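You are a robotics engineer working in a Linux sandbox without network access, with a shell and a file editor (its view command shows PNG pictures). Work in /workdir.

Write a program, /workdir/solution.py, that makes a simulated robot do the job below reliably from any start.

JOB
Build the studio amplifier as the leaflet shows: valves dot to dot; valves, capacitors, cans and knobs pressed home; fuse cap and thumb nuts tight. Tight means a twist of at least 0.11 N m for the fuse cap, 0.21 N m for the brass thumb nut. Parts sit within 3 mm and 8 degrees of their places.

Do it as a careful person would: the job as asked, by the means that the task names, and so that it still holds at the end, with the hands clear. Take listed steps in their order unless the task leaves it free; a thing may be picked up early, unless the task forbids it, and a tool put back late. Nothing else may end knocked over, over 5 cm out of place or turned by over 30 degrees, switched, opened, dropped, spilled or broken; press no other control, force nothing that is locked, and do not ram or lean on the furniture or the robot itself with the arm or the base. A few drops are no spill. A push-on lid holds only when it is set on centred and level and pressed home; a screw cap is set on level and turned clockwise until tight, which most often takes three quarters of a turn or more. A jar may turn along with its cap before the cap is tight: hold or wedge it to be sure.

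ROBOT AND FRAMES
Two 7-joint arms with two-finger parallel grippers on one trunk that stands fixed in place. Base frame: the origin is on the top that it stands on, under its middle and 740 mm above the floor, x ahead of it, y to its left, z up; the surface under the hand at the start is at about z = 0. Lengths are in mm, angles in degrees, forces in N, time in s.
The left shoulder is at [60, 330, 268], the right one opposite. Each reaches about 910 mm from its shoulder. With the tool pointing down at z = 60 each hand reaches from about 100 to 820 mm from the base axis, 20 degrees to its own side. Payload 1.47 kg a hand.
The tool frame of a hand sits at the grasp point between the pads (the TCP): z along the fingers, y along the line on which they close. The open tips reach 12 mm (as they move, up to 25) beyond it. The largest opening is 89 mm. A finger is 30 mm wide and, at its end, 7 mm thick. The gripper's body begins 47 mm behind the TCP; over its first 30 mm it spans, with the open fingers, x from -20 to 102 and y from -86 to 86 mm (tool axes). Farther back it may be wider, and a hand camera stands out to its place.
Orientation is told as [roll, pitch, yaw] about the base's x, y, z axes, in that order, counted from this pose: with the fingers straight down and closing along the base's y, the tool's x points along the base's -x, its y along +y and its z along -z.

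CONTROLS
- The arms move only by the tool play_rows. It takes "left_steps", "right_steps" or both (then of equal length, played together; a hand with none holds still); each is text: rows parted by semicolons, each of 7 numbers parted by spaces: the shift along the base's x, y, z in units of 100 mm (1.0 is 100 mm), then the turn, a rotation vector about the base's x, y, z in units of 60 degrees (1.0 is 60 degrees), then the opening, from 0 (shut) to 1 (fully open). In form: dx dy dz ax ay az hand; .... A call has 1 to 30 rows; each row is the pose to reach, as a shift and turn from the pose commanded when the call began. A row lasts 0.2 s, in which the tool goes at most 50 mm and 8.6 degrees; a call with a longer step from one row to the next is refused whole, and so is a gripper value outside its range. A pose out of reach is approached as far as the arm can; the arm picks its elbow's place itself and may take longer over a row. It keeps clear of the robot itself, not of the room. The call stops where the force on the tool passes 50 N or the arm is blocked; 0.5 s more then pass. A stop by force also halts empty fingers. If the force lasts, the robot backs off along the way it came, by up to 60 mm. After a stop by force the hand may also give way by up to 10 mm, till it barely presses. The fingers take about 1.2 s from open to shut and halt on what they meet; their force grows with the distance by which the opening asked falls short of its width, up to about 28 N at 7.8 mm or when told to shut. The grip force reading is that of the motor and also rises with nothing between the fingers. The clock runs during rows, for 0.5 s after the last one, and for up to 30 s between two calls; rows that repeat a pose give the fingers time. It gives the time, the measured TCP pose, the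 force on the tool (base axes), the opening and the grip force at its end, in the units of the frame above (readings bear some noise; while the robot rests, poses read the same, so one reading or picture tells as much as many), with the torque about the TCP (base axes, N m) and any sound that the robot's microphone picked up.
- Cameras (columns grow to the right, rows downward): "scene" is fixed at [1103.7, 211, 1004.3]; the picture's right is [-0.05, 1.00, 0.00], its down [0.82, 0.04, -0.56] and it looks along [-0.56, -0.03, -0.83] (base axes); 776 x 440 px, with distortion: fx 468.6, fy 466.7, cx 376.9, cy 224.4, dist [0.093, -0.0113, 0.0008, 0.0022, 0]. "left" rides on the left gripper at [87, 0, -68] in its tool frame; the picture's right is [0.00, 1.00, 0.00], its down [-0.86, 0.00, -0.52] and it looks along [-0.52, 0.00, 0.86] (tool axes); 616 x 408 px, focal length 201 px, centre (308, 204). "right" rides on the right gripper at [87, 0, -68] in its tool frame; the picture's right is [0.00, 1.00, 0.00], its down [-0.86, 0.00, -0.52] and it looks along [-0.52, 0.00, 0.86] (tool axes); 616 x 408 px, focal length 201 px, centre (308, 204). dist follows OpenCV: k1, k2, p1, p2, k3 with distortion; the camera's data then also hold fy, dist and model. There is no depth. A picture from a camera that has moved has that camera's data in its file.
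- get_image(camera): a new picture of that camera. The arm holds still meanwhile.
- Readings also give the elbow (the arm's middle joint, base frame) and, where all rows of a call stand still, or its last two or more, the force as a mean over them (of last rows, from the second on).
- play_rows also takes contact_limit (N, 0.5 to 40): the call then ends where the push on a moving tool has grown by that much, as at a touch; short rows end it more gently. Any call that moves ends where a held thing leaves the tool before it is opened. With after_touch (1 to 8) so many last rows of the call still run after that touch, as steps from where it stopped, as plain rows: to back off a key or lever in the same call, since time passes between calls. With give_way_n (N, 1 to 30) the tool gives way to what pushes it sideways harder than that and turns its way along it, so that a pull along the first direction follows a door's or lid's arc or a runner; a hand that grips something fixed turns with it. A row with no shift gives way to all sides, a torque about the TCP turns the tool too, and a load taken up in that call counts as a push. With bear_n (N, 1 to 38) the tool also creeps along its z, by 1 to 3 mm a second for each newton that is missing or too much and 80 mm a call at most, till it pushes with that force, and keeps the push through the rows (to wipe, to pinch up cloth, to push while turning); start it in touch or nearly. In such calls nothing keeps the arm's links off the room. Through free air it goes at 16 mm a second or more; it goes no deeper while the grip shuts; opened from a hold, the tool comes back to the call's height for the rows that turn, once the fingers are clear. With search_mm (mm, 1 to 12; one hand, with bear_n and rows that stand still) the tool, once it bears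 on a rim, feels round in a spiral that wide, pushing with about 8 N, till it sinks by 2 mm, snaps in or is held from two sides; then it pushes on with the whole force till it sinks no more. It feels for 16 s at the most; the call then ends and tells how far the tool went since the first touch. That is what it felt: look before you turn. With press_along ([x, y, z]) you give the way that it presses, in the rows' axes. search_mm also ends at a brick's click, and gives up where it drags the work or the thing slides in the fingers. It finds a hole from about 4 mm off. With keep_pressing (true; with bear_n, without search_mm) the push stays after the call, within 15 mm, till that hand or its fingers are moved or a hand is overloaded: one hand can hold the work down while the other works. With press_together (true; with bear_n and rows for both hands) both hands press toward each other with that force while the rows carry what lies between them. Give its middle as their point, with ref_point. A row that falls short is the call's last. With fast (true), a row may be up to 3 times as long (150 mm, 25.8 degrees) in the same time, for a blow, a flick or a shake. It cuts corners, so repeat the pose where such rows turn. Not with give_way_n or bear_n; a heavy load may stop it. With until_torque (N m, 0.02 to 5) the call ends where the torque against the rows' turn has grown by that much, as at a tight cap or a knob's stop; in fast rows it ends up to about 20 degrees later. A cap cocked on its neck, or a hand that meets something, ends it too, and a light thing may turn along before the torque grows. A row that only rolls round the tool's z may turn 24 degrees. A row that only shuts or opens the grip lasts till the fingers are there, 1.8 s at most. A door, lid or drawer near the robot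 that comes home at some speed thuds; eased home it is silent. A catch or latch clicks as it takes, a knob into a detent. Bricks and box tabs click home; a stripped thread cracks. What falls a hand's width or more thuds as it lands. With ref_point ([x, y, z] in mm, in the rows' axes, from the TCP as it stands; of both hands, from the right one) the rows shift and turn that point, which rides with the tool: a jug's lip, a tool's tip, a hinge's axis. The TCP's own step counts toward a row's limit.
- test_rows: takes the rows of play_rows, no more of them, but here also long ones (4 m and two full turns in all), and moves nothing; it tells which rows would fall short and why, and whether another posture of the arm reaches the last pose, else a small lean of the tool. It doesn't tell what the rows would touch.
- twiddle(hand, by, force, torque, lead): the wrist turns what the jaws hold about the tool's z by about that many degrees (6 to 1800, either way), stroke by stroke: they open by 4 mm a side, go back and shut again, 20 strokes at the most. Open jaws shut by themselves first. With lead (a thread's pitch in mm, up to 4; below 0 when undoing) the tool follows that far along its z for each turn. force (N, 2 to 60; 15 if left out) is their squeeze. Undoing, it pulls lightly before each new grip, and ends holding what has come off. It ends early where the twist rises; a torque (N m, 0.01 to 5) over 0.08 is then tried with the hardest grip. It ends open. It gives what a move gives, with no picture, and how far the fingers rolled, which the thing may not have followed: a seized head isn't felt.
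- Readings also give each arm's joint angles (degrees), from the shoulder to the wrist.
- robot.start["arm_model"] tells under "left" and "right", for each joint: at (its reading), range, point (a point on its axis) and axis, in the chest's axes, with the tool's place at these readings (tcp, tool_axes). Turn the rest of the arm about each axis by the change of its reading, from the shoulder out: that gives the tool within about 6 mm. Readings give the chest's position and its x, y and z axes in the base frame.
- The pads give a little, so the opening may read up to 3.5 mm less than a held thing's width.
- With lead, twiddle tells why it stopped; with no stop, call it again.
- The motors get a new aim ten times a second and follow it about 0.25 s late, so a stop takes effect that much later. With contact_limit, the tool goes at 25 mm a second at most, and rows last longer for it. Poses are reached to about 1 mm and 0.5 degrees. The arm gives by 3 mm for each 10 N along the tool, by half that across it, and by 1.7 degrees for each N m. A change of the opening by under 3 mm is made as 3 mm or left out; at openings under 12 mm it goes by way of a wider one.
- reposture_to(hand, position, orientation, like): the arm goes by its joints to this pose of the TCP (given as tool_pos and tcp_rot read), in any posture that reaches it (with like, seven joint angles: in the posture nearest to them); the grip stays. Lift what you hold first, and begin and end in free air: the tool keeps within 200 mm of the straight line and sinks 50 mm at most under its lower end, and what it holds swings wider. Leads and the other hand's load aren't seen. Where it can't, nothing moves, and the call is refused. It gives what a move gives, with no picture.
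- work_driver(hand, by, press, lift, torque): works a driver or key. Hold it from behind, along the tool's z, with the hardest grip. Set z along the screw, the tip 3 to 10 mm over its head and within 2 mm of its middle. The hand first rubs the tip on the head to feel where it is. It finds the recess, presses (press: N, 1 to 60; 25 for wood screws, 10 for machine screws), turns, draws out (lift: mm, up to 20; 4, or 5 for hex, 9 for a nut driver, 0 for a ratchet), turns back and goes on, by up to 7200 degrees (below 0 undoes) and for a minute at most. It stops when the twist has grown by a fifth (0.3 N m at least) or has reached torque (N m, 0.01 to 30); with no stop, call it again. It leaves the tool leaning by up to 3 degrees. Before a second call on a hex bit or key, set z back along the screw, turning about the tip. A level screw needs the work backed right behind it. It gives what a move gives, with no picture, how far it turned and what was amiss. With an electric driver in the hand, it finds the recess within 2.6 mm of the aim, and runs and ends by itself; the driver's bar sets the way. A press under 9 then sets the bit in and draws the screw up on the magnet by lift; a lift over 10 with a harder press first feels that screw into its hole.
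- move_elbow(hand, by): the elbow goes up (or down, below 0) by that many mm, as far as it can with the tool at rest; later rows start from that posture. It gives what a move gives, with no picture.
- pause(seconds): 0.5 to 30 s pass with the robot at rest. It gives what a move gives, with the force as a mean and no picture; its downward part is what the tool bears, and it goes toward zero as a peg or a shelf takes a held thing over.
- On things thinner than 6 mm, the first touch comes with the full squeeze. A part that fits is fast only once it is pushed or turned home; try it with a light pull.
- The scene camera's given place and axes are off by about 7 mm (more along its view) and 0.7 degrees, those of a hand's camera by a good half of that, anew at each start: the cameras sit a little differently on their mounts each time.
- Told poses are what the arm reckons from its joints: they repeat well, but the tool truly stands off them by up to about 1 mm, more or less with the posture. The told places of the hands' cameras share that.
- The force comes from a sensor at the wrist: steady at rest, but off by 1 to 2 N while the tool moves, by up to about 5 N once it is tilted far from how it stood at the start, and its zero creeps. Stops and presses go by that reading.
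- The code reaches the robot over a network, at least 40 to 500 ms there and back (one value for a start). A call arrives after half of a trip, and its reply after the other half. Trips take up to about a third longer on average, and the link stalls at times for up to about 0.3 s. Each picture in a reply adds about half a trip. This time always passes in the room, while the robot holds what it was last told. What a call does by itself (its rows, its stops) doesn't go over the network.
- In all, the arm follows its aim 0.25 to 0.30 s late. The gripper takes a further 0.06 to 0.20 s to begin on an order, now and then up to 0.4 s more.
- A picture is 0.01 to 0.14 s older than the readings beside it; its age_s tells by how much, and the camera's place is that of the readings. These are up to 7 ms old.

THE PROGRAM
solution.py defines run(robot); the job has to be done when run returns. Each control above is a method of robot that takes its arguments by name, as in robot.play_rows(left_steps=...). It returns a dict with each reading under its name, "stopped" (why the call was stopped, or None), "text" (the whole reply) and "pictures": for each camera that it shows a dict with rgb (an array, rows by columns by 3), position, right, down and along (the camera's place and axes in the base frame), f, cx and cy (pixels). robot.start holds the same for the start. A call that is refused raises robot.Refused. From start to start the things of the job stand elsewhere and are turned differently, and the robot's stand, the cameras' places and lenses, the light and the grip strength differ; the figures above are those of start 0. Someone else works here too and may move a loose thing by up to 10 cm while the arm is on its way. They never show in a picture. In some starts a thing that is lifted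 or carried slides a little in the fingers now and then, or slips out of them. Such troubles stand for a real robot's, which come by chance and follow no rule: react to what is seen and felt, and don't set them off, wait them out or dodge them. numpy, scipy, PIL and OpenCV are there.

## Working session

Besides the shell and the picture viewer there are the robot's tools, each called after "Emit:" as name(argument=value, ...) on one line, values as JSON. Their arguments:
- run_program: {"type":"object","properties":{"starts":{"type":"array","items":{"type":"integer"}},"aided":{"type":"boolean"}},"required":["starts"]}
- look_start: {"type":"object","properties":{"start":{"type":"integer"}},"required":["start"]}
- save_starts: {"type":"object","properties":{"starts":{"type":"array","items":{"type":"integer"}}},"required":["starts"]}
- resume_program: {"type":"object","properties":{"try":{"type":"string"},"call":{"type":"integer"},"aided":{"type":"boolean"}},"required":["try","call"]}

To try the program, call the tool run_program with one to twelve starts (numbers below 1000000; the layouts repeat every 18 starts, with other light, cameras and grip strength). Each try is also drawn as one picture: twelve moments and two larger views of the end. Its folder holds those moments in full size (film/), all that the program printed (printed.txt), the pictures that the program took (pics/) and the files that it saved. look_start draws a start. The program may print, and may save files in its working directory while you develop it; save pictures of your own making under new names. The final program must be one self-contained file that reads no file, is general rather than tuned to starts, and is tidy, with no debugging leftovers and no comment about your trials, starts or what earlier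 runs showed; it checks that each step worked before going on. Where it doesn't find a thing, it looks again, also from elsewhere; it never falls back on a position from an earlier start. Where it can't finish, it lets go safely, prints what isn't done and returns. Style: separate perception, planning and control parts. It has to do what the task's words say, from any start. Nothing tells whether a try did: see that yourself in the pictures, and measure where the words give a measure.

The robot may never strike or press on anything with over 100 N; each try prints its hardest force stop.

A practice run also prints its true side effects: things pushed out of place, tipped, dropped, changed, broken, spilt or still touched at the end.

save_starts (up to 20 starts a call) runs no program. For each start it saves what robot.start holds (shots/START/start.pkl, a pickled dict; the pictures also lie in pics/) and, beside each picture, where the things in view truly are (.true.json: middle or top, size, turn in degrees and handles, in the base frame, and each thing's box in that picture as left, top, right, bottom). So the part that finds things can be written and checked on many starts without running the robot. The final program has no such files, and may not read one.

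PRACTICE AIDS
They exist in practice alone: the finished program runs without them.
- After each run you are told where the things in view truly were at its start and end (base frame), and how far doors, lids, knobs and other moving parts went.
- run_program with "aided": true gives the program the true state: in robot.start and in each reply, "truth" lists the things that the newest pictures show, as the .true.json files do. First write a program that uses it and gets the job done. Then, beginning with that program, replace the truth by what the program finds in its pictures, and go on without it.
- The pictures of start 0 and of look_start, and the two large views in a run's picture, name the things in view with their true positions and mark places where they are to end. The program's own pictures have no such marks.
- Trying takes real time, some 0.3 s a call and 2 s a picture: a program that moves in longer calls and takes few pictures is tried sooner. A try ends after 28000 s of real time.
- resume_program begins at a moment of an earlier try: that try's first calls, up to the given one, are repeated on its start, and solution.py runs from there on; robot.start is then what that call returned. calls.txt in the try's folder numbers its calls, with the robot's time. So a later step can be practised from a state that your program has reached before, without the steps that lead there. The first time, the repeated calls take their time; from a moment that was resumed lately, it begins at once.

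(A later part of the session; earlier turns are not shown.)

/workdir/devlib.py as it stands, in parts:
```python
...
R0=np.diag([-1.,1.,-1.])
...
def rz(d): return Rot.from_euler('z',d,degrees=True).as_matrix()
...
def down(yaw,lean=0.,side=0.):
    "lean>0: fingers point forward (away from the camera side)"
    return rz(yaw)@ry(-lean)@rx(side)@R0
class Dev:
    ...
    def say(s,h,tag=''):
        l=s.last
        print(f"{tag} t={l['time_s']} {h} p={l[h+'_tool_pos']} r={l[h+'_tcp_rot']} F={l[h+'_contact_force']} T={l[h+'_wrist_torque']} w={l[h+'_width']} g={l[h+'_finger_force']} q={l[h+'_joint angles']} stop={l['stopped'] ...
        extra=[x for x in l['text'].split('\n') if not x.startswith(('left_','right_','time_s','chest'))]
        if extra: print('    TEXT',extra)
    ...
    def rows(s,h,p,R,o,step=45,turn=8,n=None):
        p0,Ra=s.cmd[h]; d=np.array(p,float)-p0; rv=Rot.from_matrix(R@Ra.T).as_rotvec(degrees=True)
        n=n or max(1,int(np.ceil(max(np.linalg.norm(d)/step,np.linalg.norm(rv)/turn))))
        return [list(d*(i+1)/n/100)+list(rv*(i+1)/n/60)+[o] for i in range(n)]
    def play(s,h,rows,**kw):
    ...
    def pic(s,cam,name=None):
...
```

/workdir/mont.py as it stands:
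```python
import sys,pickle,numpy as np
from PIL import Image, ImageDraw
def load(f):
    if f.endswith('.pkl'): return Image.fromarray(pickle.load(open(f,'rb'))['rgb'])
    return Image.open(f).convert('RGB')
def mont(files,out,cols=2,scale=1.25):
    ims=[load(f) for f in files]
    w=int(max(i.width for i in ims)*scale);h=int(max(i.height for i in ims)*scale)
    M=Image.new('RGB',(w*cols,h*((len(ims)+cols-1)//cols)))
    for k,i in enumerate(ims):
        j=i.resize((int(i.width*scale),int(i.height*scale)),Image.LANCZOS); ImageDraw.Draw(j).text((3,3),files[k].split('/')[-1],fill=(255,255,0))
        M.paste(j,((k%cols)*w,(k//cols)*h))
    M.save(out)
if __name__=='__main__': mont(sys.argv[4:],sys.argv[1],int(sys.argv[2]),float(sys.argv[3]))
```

View /workdir/v/a.png

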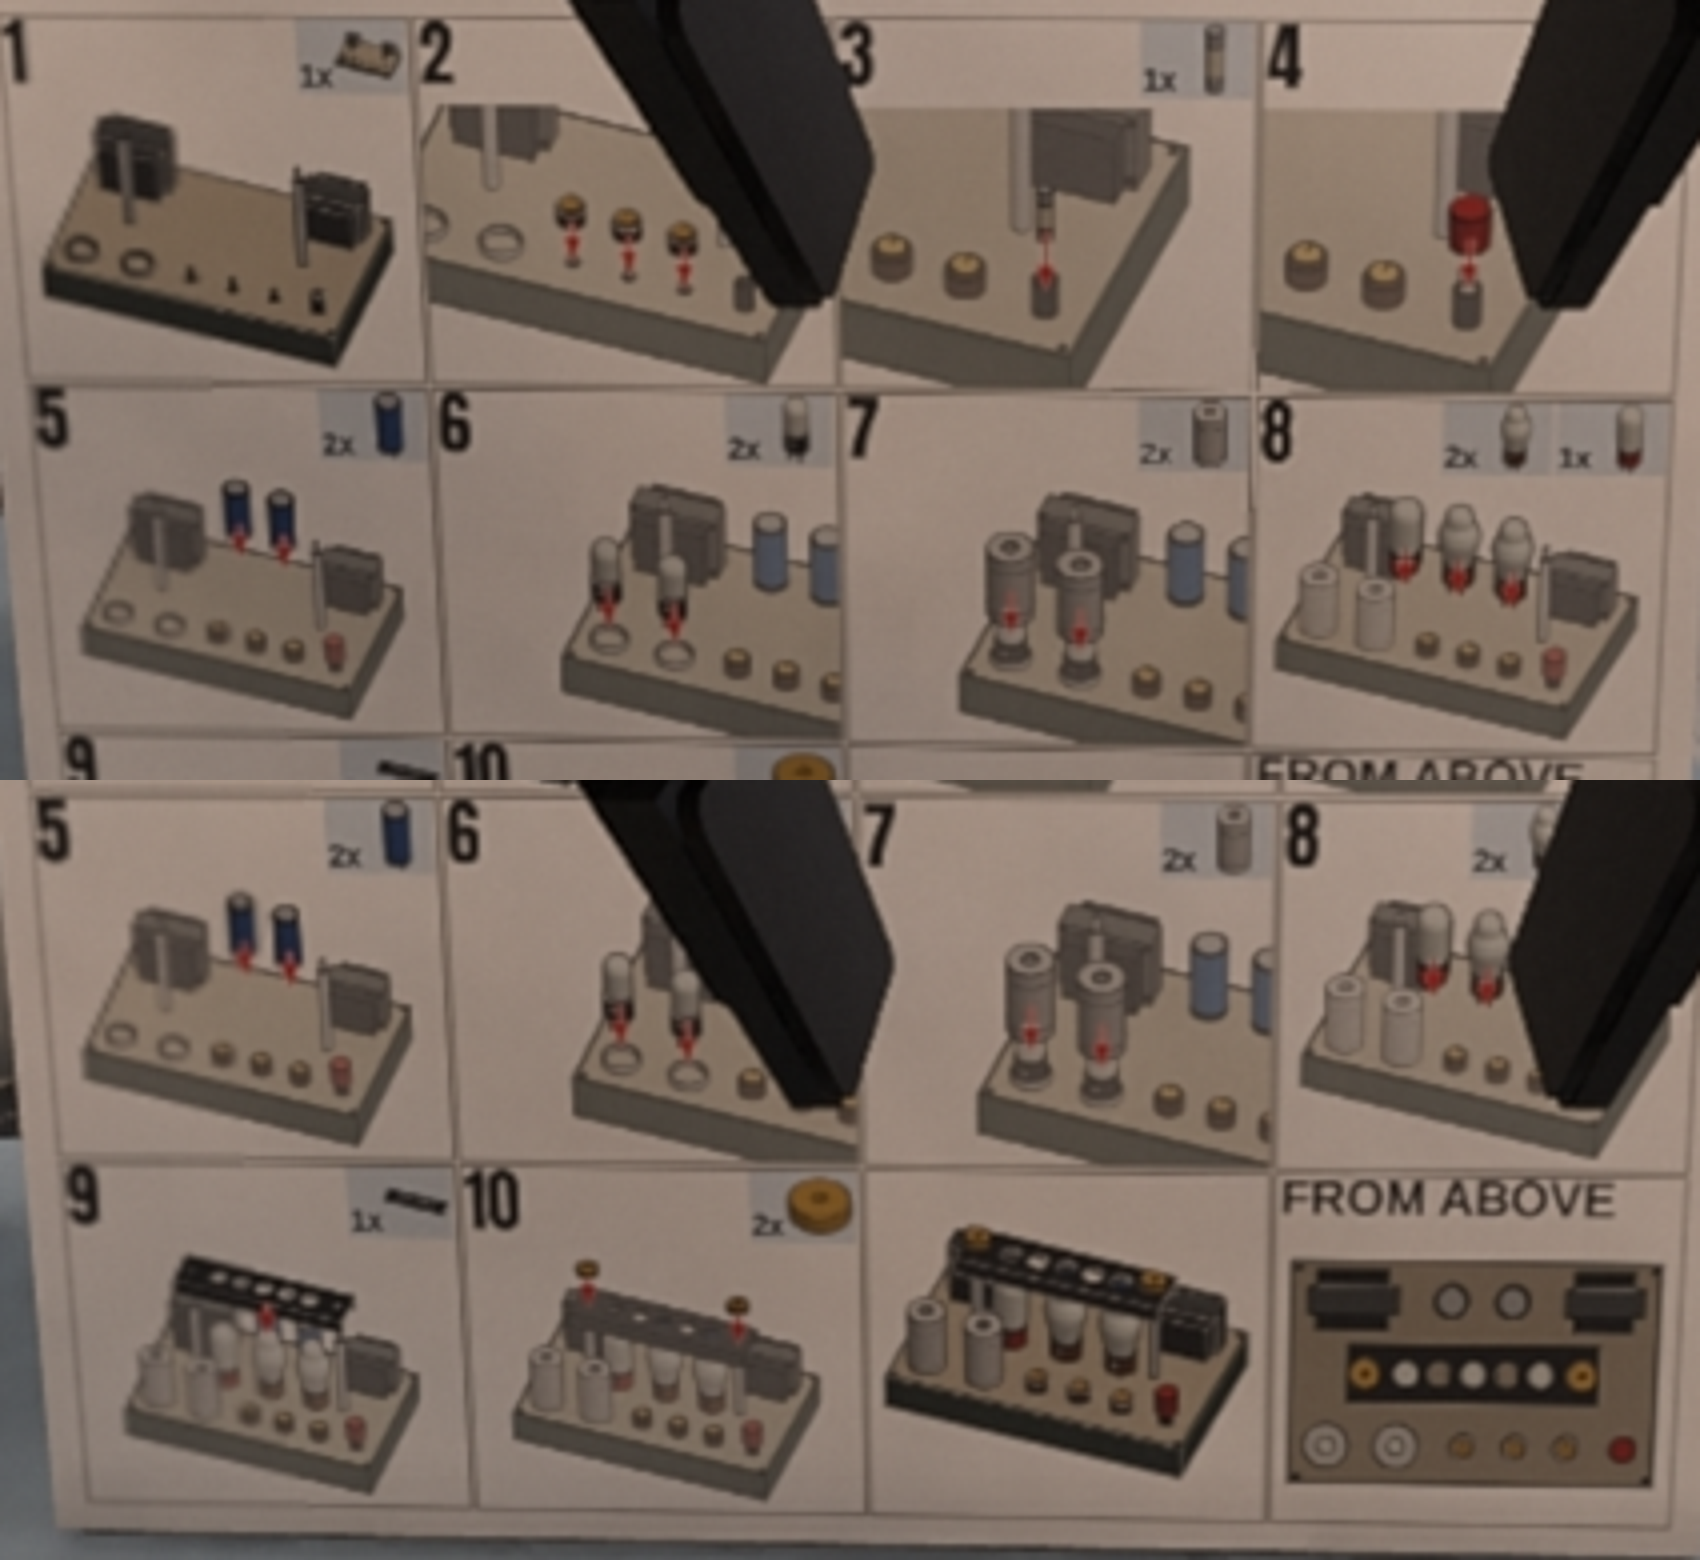

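```bash
cd /workdir; cat >> devlib.py <<'E'
def rodr(a,t):
    K=np.array([[0,-a[2],a[1]],[a[2],0,-a[0]],[-a[1],a[0],0]]); return np.eye(3)+np.sin(t)*K+(1-np.cos(t))*K@K
class Kin:
    def __init__(s,m,chest):
        s.at=np.array(m['at']);s.rng=np.array(m['range']);s.P=np.array(m['point'])+chest
        s.A=np.array(m['axis']);s.A/=np.linalg.norm(s.A,axis=1)[:,None]
        s.tcp=np.array(m['tcp'])+chest;s.R=Rot.from_matrix(np.array(m['tool_axes']).T).as_matrix()
    def fk(s,q):
        R=np.eye(3);t=np.zeros(3);P=[];A=[]
        for i in range(7):
            P.append(R@s.P[i]+t);A.append(R@s.A[i])
            r=rodr(s.A[i],np.radians(q[i]-s.at[i])); t=t+R@(s.P[i]-r@s.P[i]);R=R@r
        return R@s.tcp+t,R@s.R,np.array(P),np.array(A)
    def ik(s,q,p,R,it=30,pref=None):
        q=np.array(q,float)
        for _ in range(it):
            p0,Ra,P,A=s.fk(q)
            e=np.r_[(p-p0)/300,Rot.from_matrix(R@Ra.T).as_rotvec()]
            if np.linalg.norm(e)<1e-4 and pref is None: break
            J=np.vstack([np.cross(A,p0-P).T/300,A.T])
            Ji=J.T@np.linalg.inv(J@J.T+1e-3*np.eye(6))
            dq=Ji@e
            if pref is not None: dq+=0.3*(np.eye(7)-np.linalg.pinv(J)@J)@np.radians(pref(q))
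            dq*=min(1,0.4/max(1e-9,abs(dq).max()))
            q=np.clip(q+np.degrees(dq),s.rng[:,0],s.rng[:,1])
        p0,Ra,_,_=s.fk(q)
        return q,np.linalg.norm(p-p0),np.degrees(Rot.from_matrix(R@Ra.T).magnitude())
def yawof(R):
    "heading of the picture's down/forward for a roughly vertical tool"
    y=R[:,1]; return np.degrees(np.arctan2(y[1],y[0]))-90
def wrap(a): return (a+180)%360-180
def goto(s,h,p,R,o=None,fast=True,tag='goto'):
    "straight line, turning the way that joint 7 allows"
    if not hasattr(s,'kin'): s.kin={k:Kin(s.r.start['arm_model'][k],np.array(s.r.start['chest position'])) for k in ('left','right')}
    K=s.kin[h];p0,Ra=s.cmd[h];p=np.array(p,float);o=s.open[h] if o is None else o
    dy=wrap(yawof(R)-yawof(Ra));best=None
    for turn in (dy,dy-360*np.sign(dy)):
        rest=Rot.from_matrix(Ra.T@rz(-turn)@R).as_rotvec()
        n=max(1,int(np.ceil(max(np.linalg.norm(p-p0)/(70 if fast else 45),(abs(turn)+np.degrees(np.linalg.norm(rest)))/(16 if fast else 8)))))
        path=[(p0+(p-p0)*k/n,rz(turn*k/n)@Ra@Rot.from_rotvec(rest*k/n).as_matrix()) for k in range(1,n+1)]
        q=np.array(s.last[h+'_joint angles']);bad=0
        for a,b in path:
            q,ep,er=K.ik(q,a,b,10);bad=max(bad,ep+3*er)
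        if best is None or bad<best[0]-3: best=(bad,path,q)
        if bad<1:break
    bad,path,q=best
    if bad>6: print('   goto: predicted short',bad,q)
    while path:
        p0,Ra=s.cmd[h];rows=[]
        while path and len(rows)<30:
            a,b=path[0];rv=Rot.from_matrix(b@Ra.T).as_rotvec(degrees=True)
            if np.linalg.norm(rv)>160:break
            rows.append(list((a-p0)/100)+list(rv/60)+[o]);path.pop(0)
        rep=s.play(h,rows,**({'fast':True} if fast else {}))
        if rep['stopped']:break
    s.say(h,tag);print('      pred q',q)
    return rep
Dev.goto=goto
CAMP=np.array([87.3,0,-68.])
def viewpose(target,dist,yaw,elev,off=0.):
    "tool pose whose camera sees target at dist, looking along heading yaw, elev below the horizon; off: degrees the target lies above the picture's middle"
    d=rz(yaw)@np.array([np.cos(np.radians(elev)),0,-np.sin(np.radians(elev))])
    R=down(yaw,90-elev-31.1+off)
    return np.array(target,float)-dist*d-R@CAMP,R
def truth(s,name):
    return [t for t in s.r.start['truth'] if t['name']==name]
E
cat > exp.py <<'E'
def run(robot):
    t0=time.time()
    d=Dev(robot)
    ch=truth(d,'amplifier chassis')[0]; c=np.array(ch['centre']);cy=ch['yaw']
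    def C(u,v,z): return np.r_[c[:2],0]+rz(cy)@np.array([u,v,z])
    d.goto('left',(450,480,330),down(0))
    h='right'
    k=0
    for yaw in (0,-60,-120,-180,-240):
        for lean,z in ((-10,260),):
            R=down(yaw,lean); p=C(0,0,z)+rz(yaw)@np.array([30,0,0])
            d.goto(h,p,R); d.pic(h,f'rc{k}');k+=1
    for u in (-130,-50,30,110):
        p,R=viewpose(C(u,-68,45),120,cy+90,75,-5); p[2]=max(p[2],225); d.goto(h,p,R); d.pic(h,f'rc{k}');k+=1
    for u in (110,30,-50,-130):
        d.goto(h,C(u,-75,130),down(cy+90,0)) if u in(30,-50) and False else None
    d.goto(h,C(0,-100,225),down(cy+90,0))
    for u in (130,40,-40,-110):
        d.goto(h,C(u,-95,100),down(cy+90,0),fast=False); d.pic(h,f'rf{k}');k+=1
    d.goto(h,C(-110,-95,300),down(cy+90,0))
    d.goto(h,(380,-200,330),down(cy+90,0))
    h='left'
    for yaw in (0,60,120,180,240):
        R=down(yaw,-10); p=C(0,0,260)+rz(yaw)@np.array([30,0,0])
        d.goto(h,p,R); d.pic(h,f'lc{k}');k+=1
    print(time.time()-t0)
E
cat devlib.py exp.py > solution.py
```

```text
(no output)
```

Emit:
run_program(starts=[0,2,11], aided=true)

```text
start 0: the program ran to its end; ended at 40 s after 41 calls; force stops 0; side effects: none; picture: runs/004_start0/film.png
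truly, at the start (base frame, mm): amplifier chassis middle [400.0, 138.0, 92.0], turned 45.0 degrees; cartridge fuse middle [774.0, 350.0, 24.0], turned 37.0 degrees; valve guard middle [615.0, 420.0, 31.0], turned 37.0 degrees; can capacitor middle [251.0, -193.0, 50.0], turned 42.0 degrees; can capacitor middle [155.0, -146.0, 50.0], turned 42.0 degrees; driver valve middle [318.0, -242.0, 40.0], turned -63.0 degrees; driver valve middle [366.0, -188.0, 40.0], turned 150.0 degrees; rectifier valve middle [92.0, 63.0, 54.0], turned 133.0 degrees; output valve middle [222.0, -85.0, 65.0], turned 42.0 degrees; output valve middle [73.0, -85.0, 65.0], turned 42.0 degrees; fluted knob middle [677.0, 189.0, 29.0], turned 37.0 degrees; fluted knob middle [725.0, 225.0, 29.0], turned 37.0 degrees; fluted knob middle [772.0, 261.0, 29.0], turned 37.0 degrees; shield can middle [613.0, 323.0, 57.0], turned 37.0 degrees; shield can middle [693.0, 383.0, 57.0], turned 37.0 degrees; fuse cap middle [820.0, 298.0, 33.0], turned 37.0 degrees
truly, at the end (base frame, mm): amplifier chassis middle [400.0, 138.0, 92.0], turned 45.0 degrees; cartridge fuse middle [774.0, 350.0, 24.0], turned 37.0 degrees; valve guard middle [615.0, 420.0, 31.0], turned 37.0 degrees; can capacitor middle [251.0, -193.0, 50.0], turned 42.0 degrees; can capacitor middle [155.0, -146.0, 50.0], turned 42.0 degrees; driver valve middle [318.0, -242.0, 40.0], turned -63.0 degrees; driver valve middle [366.0, -188.0, 40.0], turned 150.0 degrees; rectifier valve middle [92.0, 63.0, 54.0], turned 133.0 degrees; output valve middle [222.0, -85.0, 65.0], turned 42.0 degrees; output valve middle [73.0, -85.0, 65.0], turned 42.0 degrees; fluted knob middle [677.0, 189.0, 29.0], turned 37.0 degrees; fluted knob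 middle [725.0, 225.0, 29.0], turned 37.0 degrees; fluted knob middle [772.0, 261.0, 29.0], turned 37.0 degrees; shield can middle [613.0, 323.0, 57.0], turned 37.0 degrees; shield can middle [693.0, 383.0, 57.0], turned 37.0 degrees; fuse cap middle [820.0, 298.0, 33.0], turned 37.0 degrees
, 85.0] stop=None
    TEXT ["right joints allow a turn about the tool's z of: [120.0, -260.0]"]
      pred q [ 69.56  10.14 -25.41 128.67   6.44  42.33  84.73]
pic right rf12 1.1
goto t=25.2 right p=[389.6, -6.5, 299.9] r=[-0.2, 0.2, 135.1] F=[-0.3, 0.7, -0.7] T=[-0.11, -0.04, 0.0] w=88.8 g=0.0 q=[68.0, -3.9, -22.7, 109.2, -1.7, 74.2, 90.7] stop=None
    TEXT ["right joints allow a turn about the tool's z of: [80.0, -260.0]"]
      pred q [ 71.32  -3.83 -25.97 108.92  -1.74  74.52  90.86]
goto t=26.5 right p=[380.1, -199.4, 329.9] r=[-0.4, 0.0, 135.1] F=[0.6, 0.0, -0.4] T=[-0.02, 0.09, 0.0] w=88.8 g=0.1 q=[63.3, -31.8, -31.0, 124.8, -15.8, 83.2, 83.0] stop=None
    TEXT ["right joints allow a turn about the tool's z of: [100.0, -320.0]"]
      pred q [ 59.6  -30.47 -28.42 124.57 -14.07  82.99  81.34]
goto t=28.9 left p=[430.9, 139.0, 260.2] r=[-0.2, 10.1, 0.1] F=[0.2, -1.0, -0.6] T=[0.14, 0.04, -0.03] w=88.8 g=0.1 q=[-73.5, -46.5, 73.7, 111.1, 42.7, 96.7, 170.3] stop=None
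    TEXT ["left joints allow a turn about the tool's z of: [360.0, -20.0]"]
      pred q [-68.79 -36.62  75.57 112.2   35.27  90.45 175.  ]
pic left lc13 1.6
goto t=34.9 left p=[415.3, 163.2, 260.0] r=[-0.1, 10.0, 59.7] F=[0.4, -1.1, 0.4] T=[0.15, 0.05, -0.02] w=88.8 g=0.1 q=[3.9, -15.2, 14.3, 126.9, 14.3, 70.6, -107.8] stop=None
    TEXT ["left joints allow a turn about the tool's z of: [70.0, -330.0]"]
      pred q [   3.84  -15.27   14.21  126.94   14.29   70.66 -107.58]
pic left lc14 1.9
goto t=36.4 left p=[385.1, 163.9, 260.3] r=[-0.2, 10.2, 120.3] F=[-0.1, -0.3, 1.1] T=[0.05, 0.0, 0.02] w=88.8 g=0.0 q=[-4.3, -31.2, 23.9, 139.9, 21.3, 62.7, -51.2] stop=None
    TEXT ["left joints allow a turn about the tool's z of: [200.0, -260.0]"]
      pred q [ -3.25 -30.65  23.   139.71  20.57  62.81 -50.96]
pic left lc15 1.0
goto t=37.9 left p=[370.1, 138.0, 260.1] r=[0.1, 9.8, -179.7] F=[-0.2, 0.5, 0.9] T=[-0.08, 0.0, 0.0] w=88.8 g=0.0 q=[-17.5, -40.5, 43.0, 139.3, 25.5, 64.8, 10.9] stop=None
    TEXT ["left joints allow a turn about the tool's z of: [210.0, -180.0]"]
      pred q [-17.08 -40.38  42.72 139.5   25.21  64.51  10.83]
pic left lc16 1.0
goto t=39.4 left p=[384.7, 111.6, 260.3] r=[-0.1, 10.0, -119.9] F=[-0.5, 0.8, 0.0] T=[-0.1, -0.07, -0.01] w=88.8 g=0.1 q=[-41.0, -44.6, 63.0, 125.8, 29.9, 77.1, 68.0] stop=None
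    TEXT ["left joints allow a turn about the tool's z of: [270.0, -90.0]"]
      pred q [-39.81 -43.21  62.6  126.09  28.64  76.18  68.93]
pic left lc17 1.0
59.6663293838501

start 2: the program ran to its end; ended at 36 s after 40 calls; force stops 0; side effects: none; picture: runs/004_start2/film.png
truly, at the start (base frame, mm): amplifier chassis middle [400.0, 138.0, 92.0], turned 45.0 degrees; cartridge fuse middle [809.0, 255.0, 19.0], turned 51.0 degrees; valve guard middle [591.0, 456.0, 31.0], turned 38.0 degrees; can capacitor middle [279.0, -187.0, 50.0], turned 45.0 degrees; can capacitor middle [180.0, -145.0, 50.0], turned 45.0 degrees; driver valve middle [287.0, -261.0, 40.0], turned 143.0 degrees; driver valve middle [332.0, -217.0, 40.0], turned 90.0 degrees; rectifier valve middle [130.0, 77.0, 54.0], turned -34.0 degrees; output valve middle [244.0, -81.0, 65.0], turned 45.0 degrees; output valve middle [95.0, -88.0, 65.0], turned 45.0 degrees; fluted knob middle [656.0, 226.0, 29.0], turned 38.0 degrees; fluted knob middle [703.0, 263.0, 29.0], turned 38.0 degrees; fluted knob middle [750.0, 300.0, 29.0], turned 38.0 degrees; shield can middle [590.0, 359.0, 57.0], turned 38.0 degrees; shield can middle [669.0, 420.0, 57.0], turned 38.0 degrees; fuse cap middle [798.0, 336.0, 33.0], turned 38.0 degrees
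truly, at the end (base frame, mm): amplifier chassis middle [400.0, 138.0, 92.0], turned 45.0 degrees; cartridge fuse middle [809.0, 255.0, 19.0], turned 51.0 degrees; valve guard middle [591.0, 456.0, 31.0], turned 38.0 degrees; can capacitor middle [279.0, -187.0, 50.0], turned 45.0 degrees; can capacitor middle [180.0, -145.0, 50.0], turned 45.0 degrees; driver valve middle [287.0, -261.0, 40.0], turned 143.0 degrees; driver valve middle [332.0, -217.0, 40.0], turned 90.0 degrees; rectifier valve middle [130.0, 77.0, 54.0], turned -34.0 degrees; output valve middle [244.0, -81.0, 65.0], turned 45.0 degrees; output valve middle [95.0, -88.0, 65.0], turned 45.0 degrees; fluted knob middle [656.0, 226.0, 29.0], turned 38.0 degrees; fluted knob middle [703.0, 263.0, 29.0], turned 38.0 degrees; fluted knob middle [750.0, 300.0, 29.0], turned 38.0 degrees; shield can middle [590.0, 359.0, 57.0], turned 38.0 degrees; shield can middle [669.0, 420.0, 57.0], turned 38.0 degrees; fuse cap middle [798.0, 336.0, 33.0], turned 38.0 degrees
.9] stop=None
    TEXT ["right joints allow a turn about the tool's z of: [90.0, -270.0]"]
      pred q [ 54.53   9.28 -10.22 128.75   2.44  42.12  87.64]
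pic right rf12 1.0
goto t=26.9 right p=[389.5, -6.9, 299.7] r=[-0.2, 0.1, 135.1] F=[0.1, -0.1, 0.3] T=[0.02, 0.01, -0.01] w=88.8 g=0.0 q=[53.0, -3.6, -8.3, 109.2, -0.7, 74.2, 89.9] stop=None
    TEXT ["right joints allow a turn about the tool's z of: [80.0, -260.0]"]
      pred q [ 55.06  -3.52 -10.3  108.96  -0.66  74.49  89.96]
goto t=28.2 right p=[380.3, -199.5, 330.9] r=[-0.2, 0.1, 135.1] F=[-0.6, 0.0, 0.4] T=[-0.01, -0.1, 0.0] w=88.8 g=0.1 q=[47.3, -28.0, -19.4, 124.8, -9.1, 81.7, 76.2] stop=None
    TEXT ["right joints allow a turn about the tool's z of: [110.0, -320.0]"]
      pred q [ 44.77 -27.49 -17.59 124.89  -8.11  81.58  75.26]
goto t=29.9 left p=[429.8, 137.8, 260.1] r=[0.3, 10.1, 0.1] F=[-0.4, 0.4, 0.5] T=[-0.07, -0.08, 0.02] w=88.8 g=0.1 q=[90.7, -8.4, -62.1, 114.4, -2.8, 78.6, -149.8] stop=None
    TEXT ["left joints allow a turn about the tool's z of: [80.0, -330.0]"]
      pred q [  79.37   -6.43  -52.01  114.63   -0.4    78.2  -151.94]
pic left lc13 1.0
goto t=31.4 left p=[414.3, 163.6, 259.9] r=[0.1, 9.8, 60.0] F=[-0.1, 0.2, 0.1] T=[-0.03, -0.01, 0.02] w=88.8 g=0.0 q=[73.1, -22.9, -46.7, 127.2, -7.1, 69.4, -88.7] stop=None
    TEXT ["left joints allow a turn about the tool's z of: [140.0, -280.0]"]
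      pred q [ 73.62 -23.16 -47.37 127.24  -7.29  69.31 -88.7 ]
pic left lc14 1.2
goto t=33.1 left p=[384.6, 163.9, 259.9] r=[-0.1, 10.0, 120.1] F=[0.0, 0.1, -0.3] T=[-0.01, -0.02, 0.01] w=88.8 g=0.1 q=[54.3, -31.7, -26.1, 140.4, -9.9, 60.1, -25.0] stop=None
    TEXT ["left joints allow a turn about the tool's z of: [200.0, -260.0]"]
      pred q [ 54.31 -31.67 -26.18 140.32  -9.81  60.13 -25.16]
pic left lc15 1.0
goto t=34.7 left p=[370.0, 138.1, 260.0] r=[0.0, 9.9, -179.9] F=[-0.6, 0.6, -0.1] T=[-0.07, -0.08, 0.0] w=88.8 g=0.0 q=[41.0, -28.3, -5.3, 140.4, -9.6, 60.1, 40.5] stop=None
    TEXT ["left joints allow a turn about the tool's z of: [260.0, -190.0]"]
      pred q [ 40.7  -28.34  -5.   140.48  -9.53  59.98  40.36]
pic left lc16 1.5
goto t=36.3 left p=[384.6, 111.7, 260.7] r=[-0.1, 10.1, -119.8] F=[-0.5, 0.2, -0.3] T=[-0.03, -0.06, -0.02] w=88.8 g=0.1 q=[29.8, -15.2, 8.8, 127.3, -8.2, 69.5, 101.4] stop=None
    TEXT ["left joints allow a turn about the tool's z of: [280.0, -80.0]"]
      pred q [ 30.74 -15.23   7.79 127.5   -8.4   69.25 101.34]
pic left lc17 1.0
54.544137954711914

start 11: the program ran to its end; ended at 45 s after 40 calls; force stops 0; side effects: none; picture: runs/004_start11/film.png
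truly, at the start (base frame, mm): amplifier chassis middle [400.0, 138.0, 92.0], turned 45.0 degrees; cartridge fuse middle [746.0, 358.0, 24.0], turned 41.0 degrees; valve guard middle [582.0, 417.0, 31.0], turned 41.0 degrees; can capacitor middle [279.0, -187.0, 50.0], turned 45.0 degrees; can capacitor middle [180.0, -145.0, 50.0], turned 45.0 degrees; driver valve middle [226.0, -240.0, 46.0], turned 45.0 degrees; driver valve middle [332.0, -134.0, 46.0], turned 45.0 degrees; rectifier valve middle [123.0, 81.0, 54.0], turned -143.0 degrees; output valve middle [244.0, -81.0, 65.0], turned 45.0 degrees; output valve middle [358.0, -202.0, 59.0], turned -146.0 degrees; fluted knob middle [659.0, 190.0, 29.0], turned 41.0 degrees; fluted knob middle [705.0, 230.0, 29.0], turned 41.0 degrees; fluted knob middle [750.0, 269.0, 29.0], turned 41.0 degrees; shield can middle [587.0, 320.0, 57.0], turned 41.0 degrees; shield can middle [663.0, 385.0, 57.0], turned 41.0 degrees; fuse cap middle [795.0, 308.0, 33.0], turned 41.0 degrees
truly, at the end (base frame, mm): amplifier chassis middle [400.0, 138.0, 92.0], turned 45.0 degrees; cartridge fuse middle [746.0, 358.0, 24.0], turned 41.0 degrees; valve guard middle [582.0, 417.0, 31.0], turned 41.0 degrees; can capacitor middle [279.0, -187.0, 50.0], turned 45.0 degrees; can capacitor middle [180.0, -145.0, 50.0], turned 45.0 degrees; driver valve middle [226.0, -240.0, 46.0], turned 45.0 degrees; driver valve middle [332.0, -134.0, 46.0], turned 45.0 degrees; rectifier valve middle [123.0, 81.0, 54.0], turned -143.0 degrees; output valve middle [244.0, -81.0, 65.0], turned 45.0 degrees; output valve middle [358.0, -202.0, 59.0], turned -146.0 degrees; fluted knob middle [659.0, 190.0, 29.0], turned 41.0 degrees; fluted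 knob middle [705.0, 230.0, 29.0], turned 41.0 degrees; fluted knob middle [750.0, 269.0, 29.0], turned 41.0 degrees; shield can middle [587.0, 320.0, 57.0], turned 41.0 degrees; shield can middle [663.0, 385.0, 57.0], turned 41.0 degrees; fuse cap middle [795.0, 308.0, 33.0], turned 41.0 degrees
42.1, 93.6] stop=None
    TEXT ["right joints allow a turn about the tool's z of: [80.0, -300.0]"]
      pred q [ 22.69   9.75  22.02 128.79  -5.42  42.28  93.43]
pic right rf12 2.4
goto t=33.1 right p=[389.4, -6.2, 299.4] r=[-0.1, 0.1, 135.0] F=[-0.3, -0.1, -0.3] T=[0.0, -0.05, 0.01] w=88.8 g=0.0 q=[22.0, -3.8, 21.8, 109.1, 1.4, 74.3, 88.4] stop=None
    TEXT ["right joints allow a turn about the tool's z of: [80.0, -260.0]"]
      pred q [ 21.1   -3.85  22.57 109.     1.53  74.55  88.23]
goto t=34.4 right p=[379.8, -199.4, 329.9] r=[-0.3, 0.0, 135.0] F=[-0.4, -0.1, -0.2] T=[0.0, -0.05, 0.0] w=88.8 g=0.0 q=[13.8, -26.4, 6.4, 125.3, 3.1, 80.7, 64.1] stop=None
    TEXT ["right joints allow a turn about the tool's z of: [180.0, -320.0]"]
      pred q [ 13.63 -26.22   6.63 125.04   2.96  81.04  64.13]
goto t=36.2 left p=[429.2, 136.5, 260.0] r=[0.7, 9.9, 0.1] F=[0.7, 0.4, -0.2] T=[-0.05, 0.07, 0.01] w=88.8 g=0.1 q=[103.1, -13.8, -71.5, 114.3, -8.3, 79.1, -144.6] stop=None
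    TEXT ["left joints allow a turn about the tool's z of: [80.0, -330.0]"]
      pred q [ 102.82  -14.54  -71.42  114.5    -8.5    78.91 -144.74]
pic left lc13 1.3
goto t=38.8 left p=[414.9, 164.0, 259.8] r=[0.1, 10.0, 59.9] F=[0.4, 0.1, 0.2] T=[-0.01, 0.05, -0.01] w=88.8 g=0.0 q=[78.3, -25.2, -50.9, 127.1, -9.9, 69.8, -86.4] stop=None
    TEXT ["left joints allow a turn about the tool's z of: [140.0, -280.0]"]
      pred q [ 77.99 -25.26 -50.67 127.15  -9.89  69.76 -86.38]
pic left lc14 1.8
goto t=40.6 left p=[384.5, 164.1, 259.7] r=[0.2, 10.0, 120.3] F=[0.6, -0.1, 0.1] T=[0.03, 0.1, -0.02] w=88.8 g=0.0 q=[57.5, -32.6, -28.9, 140.3, -11.7, 60.5, -23.2] stop=None
    TEXT ["left joints allow a turn about the tool's z of: [200.0, -260.0]"]
      pred q [ 57.68 -32.62 -28.91 140.21 -11.91  60.56 -23.33]
pic left lc15 1.2
goto t=42.4 left p=[369.7, 138.2, 259.4] r=[0.1, 10.0, -179.7] F=[0.4, 0.5, 0.2] T=[-0.05, 0.07, -0.01] w=88.8 g=0.1 q=[44.0, -28.6, -7.9, 140.6, -11.3, 60.2, 42.1] stop=None
    TEXT ["left joints allow a turn about the tool's z of: [260.0, -190.0]"]
      pred q [ 43.78 -28.51  -7.62 140.39 -11.07  60.31  41.68]
pic left lc16 1.4
goto t=44.3 left p=[384.8, 111.6, 259.9] r=[0.0, 10.0, -119.9] F=[0.2, 0.2, 0.4] T=[-0.04, 0.03, -0.01] w=88.8 g=0.1 q=[33.0, -15.2, 5.8, 127.5, -8.9, 69.4, 102.0] stop=None
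    TEXT ["left joints allow a turn about the tool's z of: [320.0, -80.0]"]
      pred q [ 34.16 -15.16   4.72 127.44  -9.24  69.45 102.09]
pic left lc17 1.7
63.84792470932007
```

```bash
cd /workdir; python3 mont.py v/a.png 2 1.5 runs/004_start0/p_rf{9,10,11,12}.pkl; python3 mont.py v/b.png 3 1.0 runs/004_start2/p_rc{0,1,2,3,4,6}.pkl runs/004_start11/p_lc{13,15,16}.pkl
```

```text
(no output)
```

View /workdir/v/a.png

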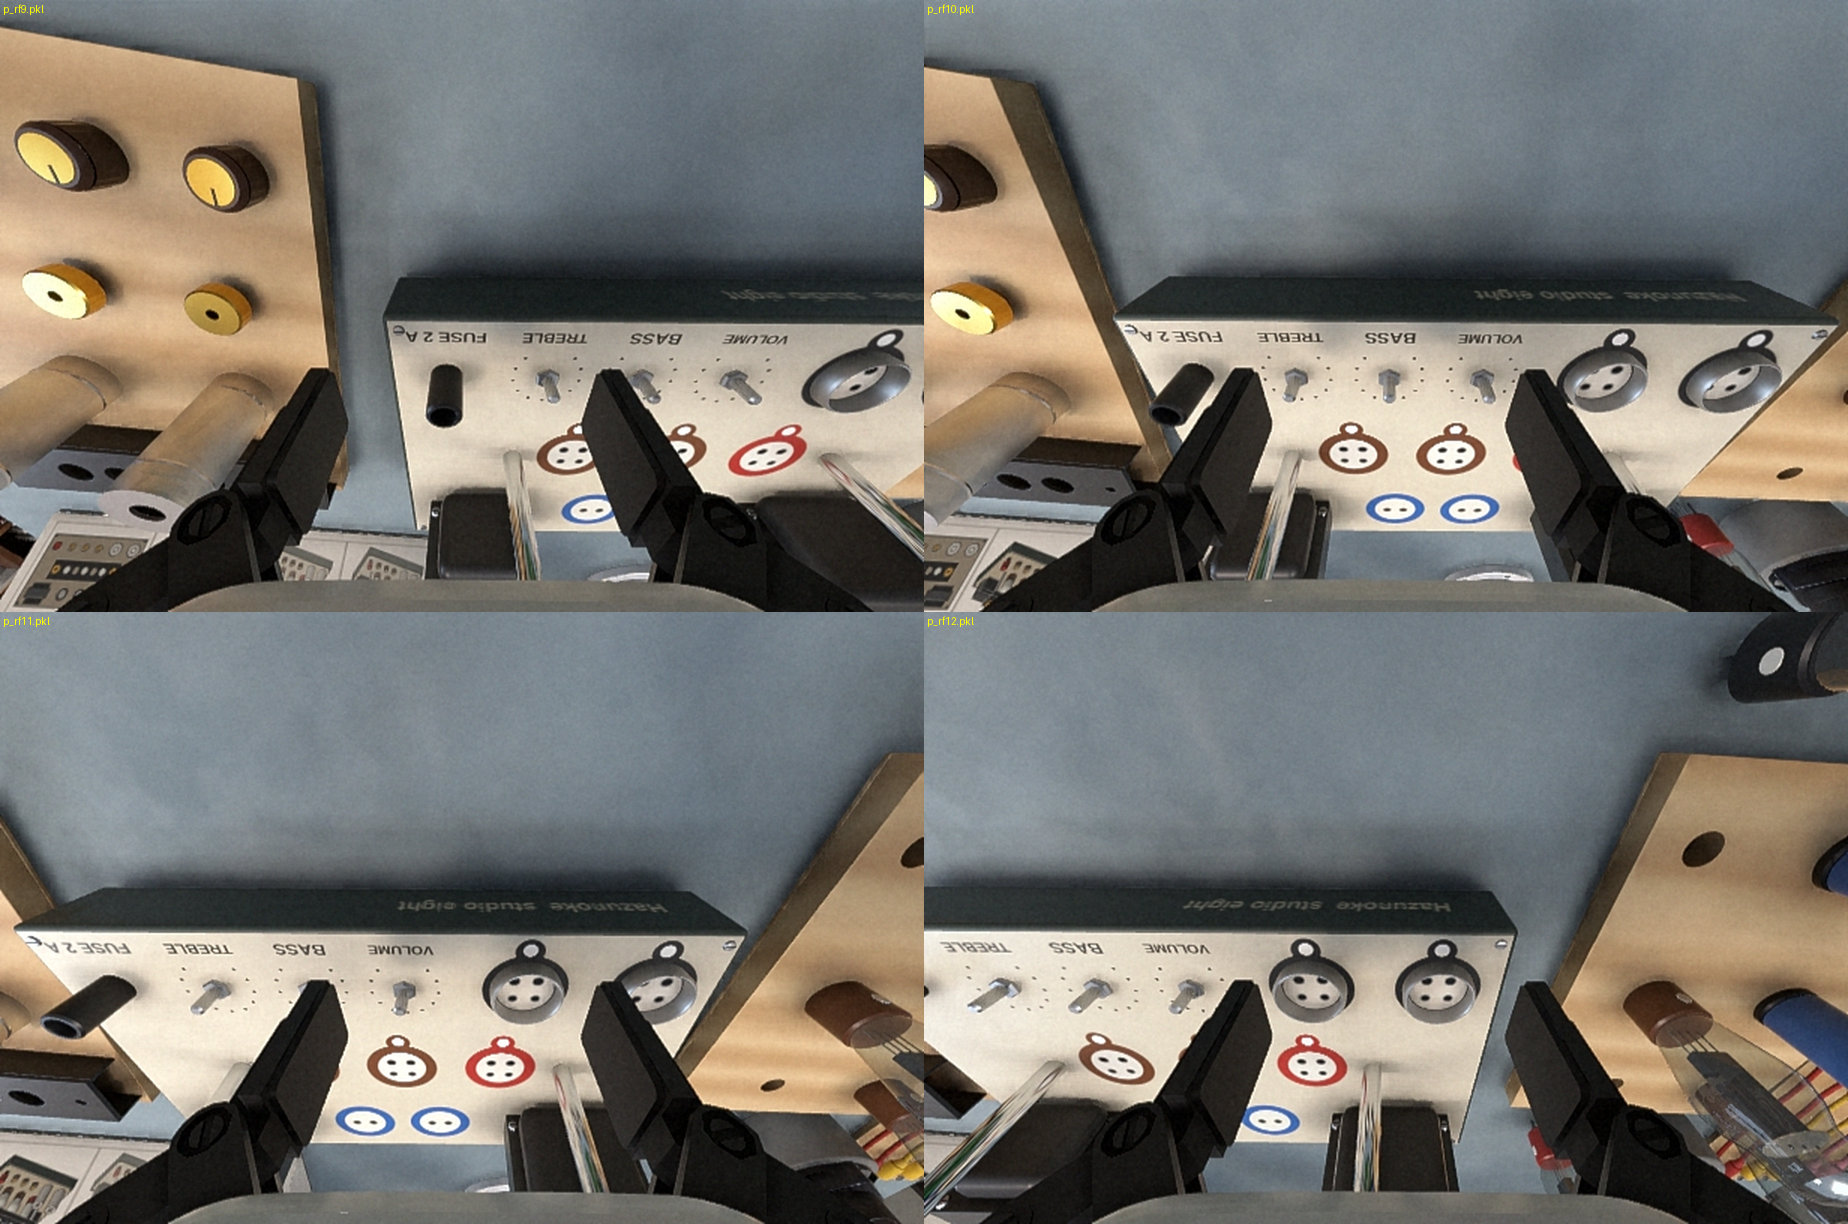

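View /workdir/v/b.png

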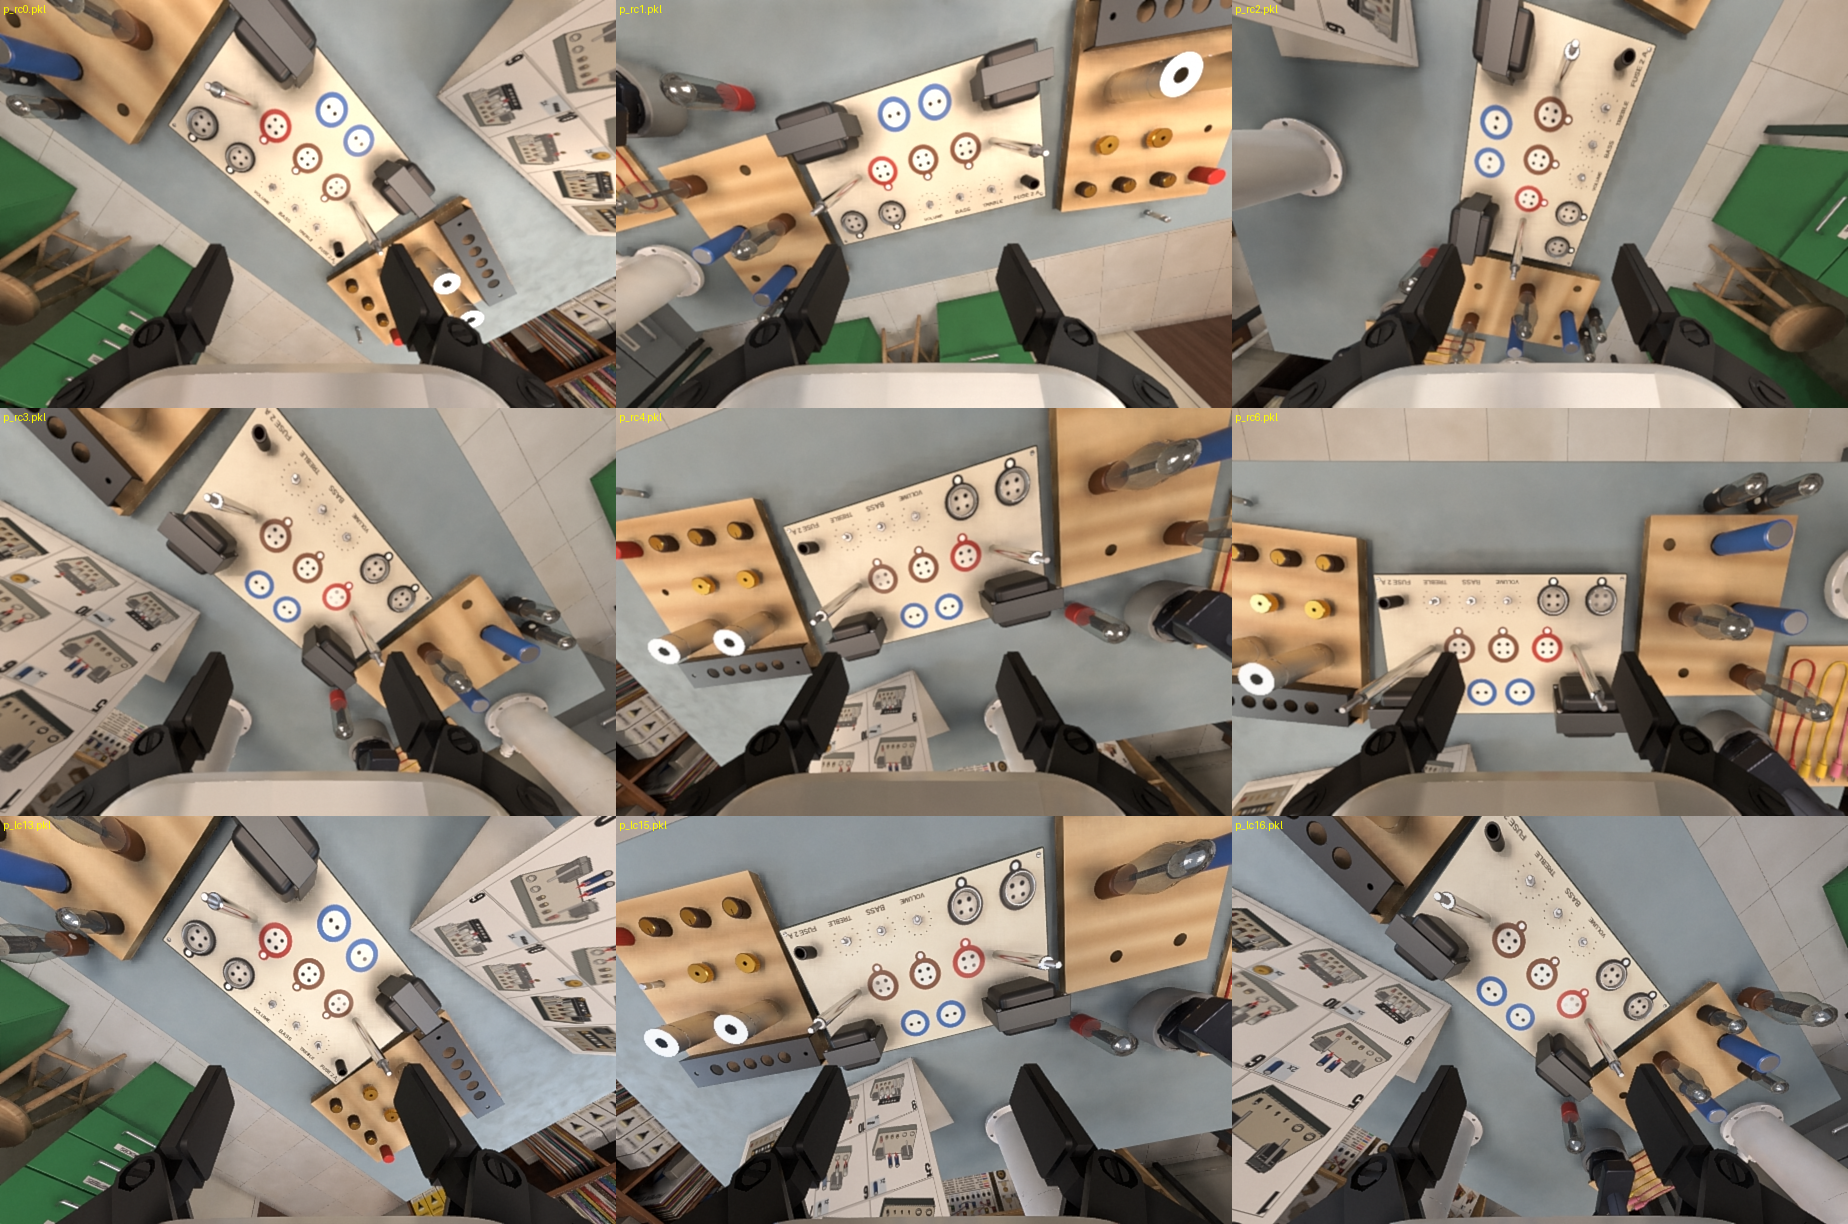

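```bash
cd /workdir; cat > cam.py <<'E'
import numpy as np, cv2, pickle, glob
from scipy.spatial.transform import Rotation as Rot
from scipy.optimize import least_squares
from PIL import Image
np.set_printoptions(precision=2,suppress=True,linewidth=160)
def rz(d): return Rot.from_euler('z',d,degrees=True).as_matrix()
class Cam:
    def __init__(s,p,fix=np.zeros(6)):
        if isinstance(p,str): p=pickle.load(open(p,'rb'))
        s.p=p;s.rgb=p['rgb'];s.o0=np.array(p['position'],float)
        s.R0=Rot.from_matrix(np.array([p['right'],p['down'],p['along']]).T).as_matrix();s.f=p['f'];s.c=np.array([p['cx'],p['cy']]);s.set(fix)
    def set(s,fix):
        s.o=s.o0+s.R0@fix[:3];s.R=s.R0@Rot.from_rotvec(fix[3:6],degrees=True).as_matrix();return s
    def proj(s,X):
        x=(np.asarray(X,float)-s.o)@s.R; return x[...,:2]/x[...,2:]*s.f+s.c-0.5
    def ray(s,uv):
        n=(np.asarray(uv,float)+0.5-s.c)/s.f; return np.concatenate([n,np.ones_like(n[...,:1])],-1)@s.R.T
    def onz(s,uv,z):
        r=s.ray(uv);return s.o+r*((z-s.o[2])/r[...,2:])
    def sample(s,X,interp=cv2.INTER_CUBIC):
        uv=s.proj(X).astype(np.float32); return cv2.remap(s.rgb,uv[...,0],uv[...,1],interp)
    def plan(s,o,yaw,z,ur,vr,res):
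        u,v=np.meshgrid(np.arange(ur[0],ur[1]+1e-6,res),np.arange(vr[1],vr[0]-1e-6,-res))
        X=np.stack([u,v,np.zeros_like(u)],-1)@rz(yaw).T+np.array([o[0],o[1],z]); return s.sample(X)
def grid(im,ur,vr,res,step=20):
    im=im.copy()
    for u in range(int(np.ceil(ur[0]/step))*step,int(ur[1])+1,step):
        x=int(round((u-ur[0])/res));im[::4,min(x,im.shape[1]-1)]=(0,255,0);cv2.putText(im,str(u),(x+2,10),0,0.35,(255,0,255))
    for v in range(int(np.ceil(vr[0]/step))*step,int(vr[1])+1,step):
        y=int(round((vr[1]-v)/res));im[min(y,im.shape[0]-1),::4]=(0,255,0);cv2.putText(im,str(v),(0,y-2),0,0.35,(255,0,255))
    return im
E
python3 -c "
from cam import *
ims=[grid(Cam('runs/004_start0/p_%s.pkl'%n).plan((400,138),45,40,(-180,180),(-115,115),.4),(-180,180),(-115,115),.4) for n in ('rc1','rc4','rc2','rf11')]
Image.fromarray(np.vstack([np.hstack(ims[:2]),np.hstack(ims[2:])])).save('v/a.png')
"
```

```text
(no output)
```

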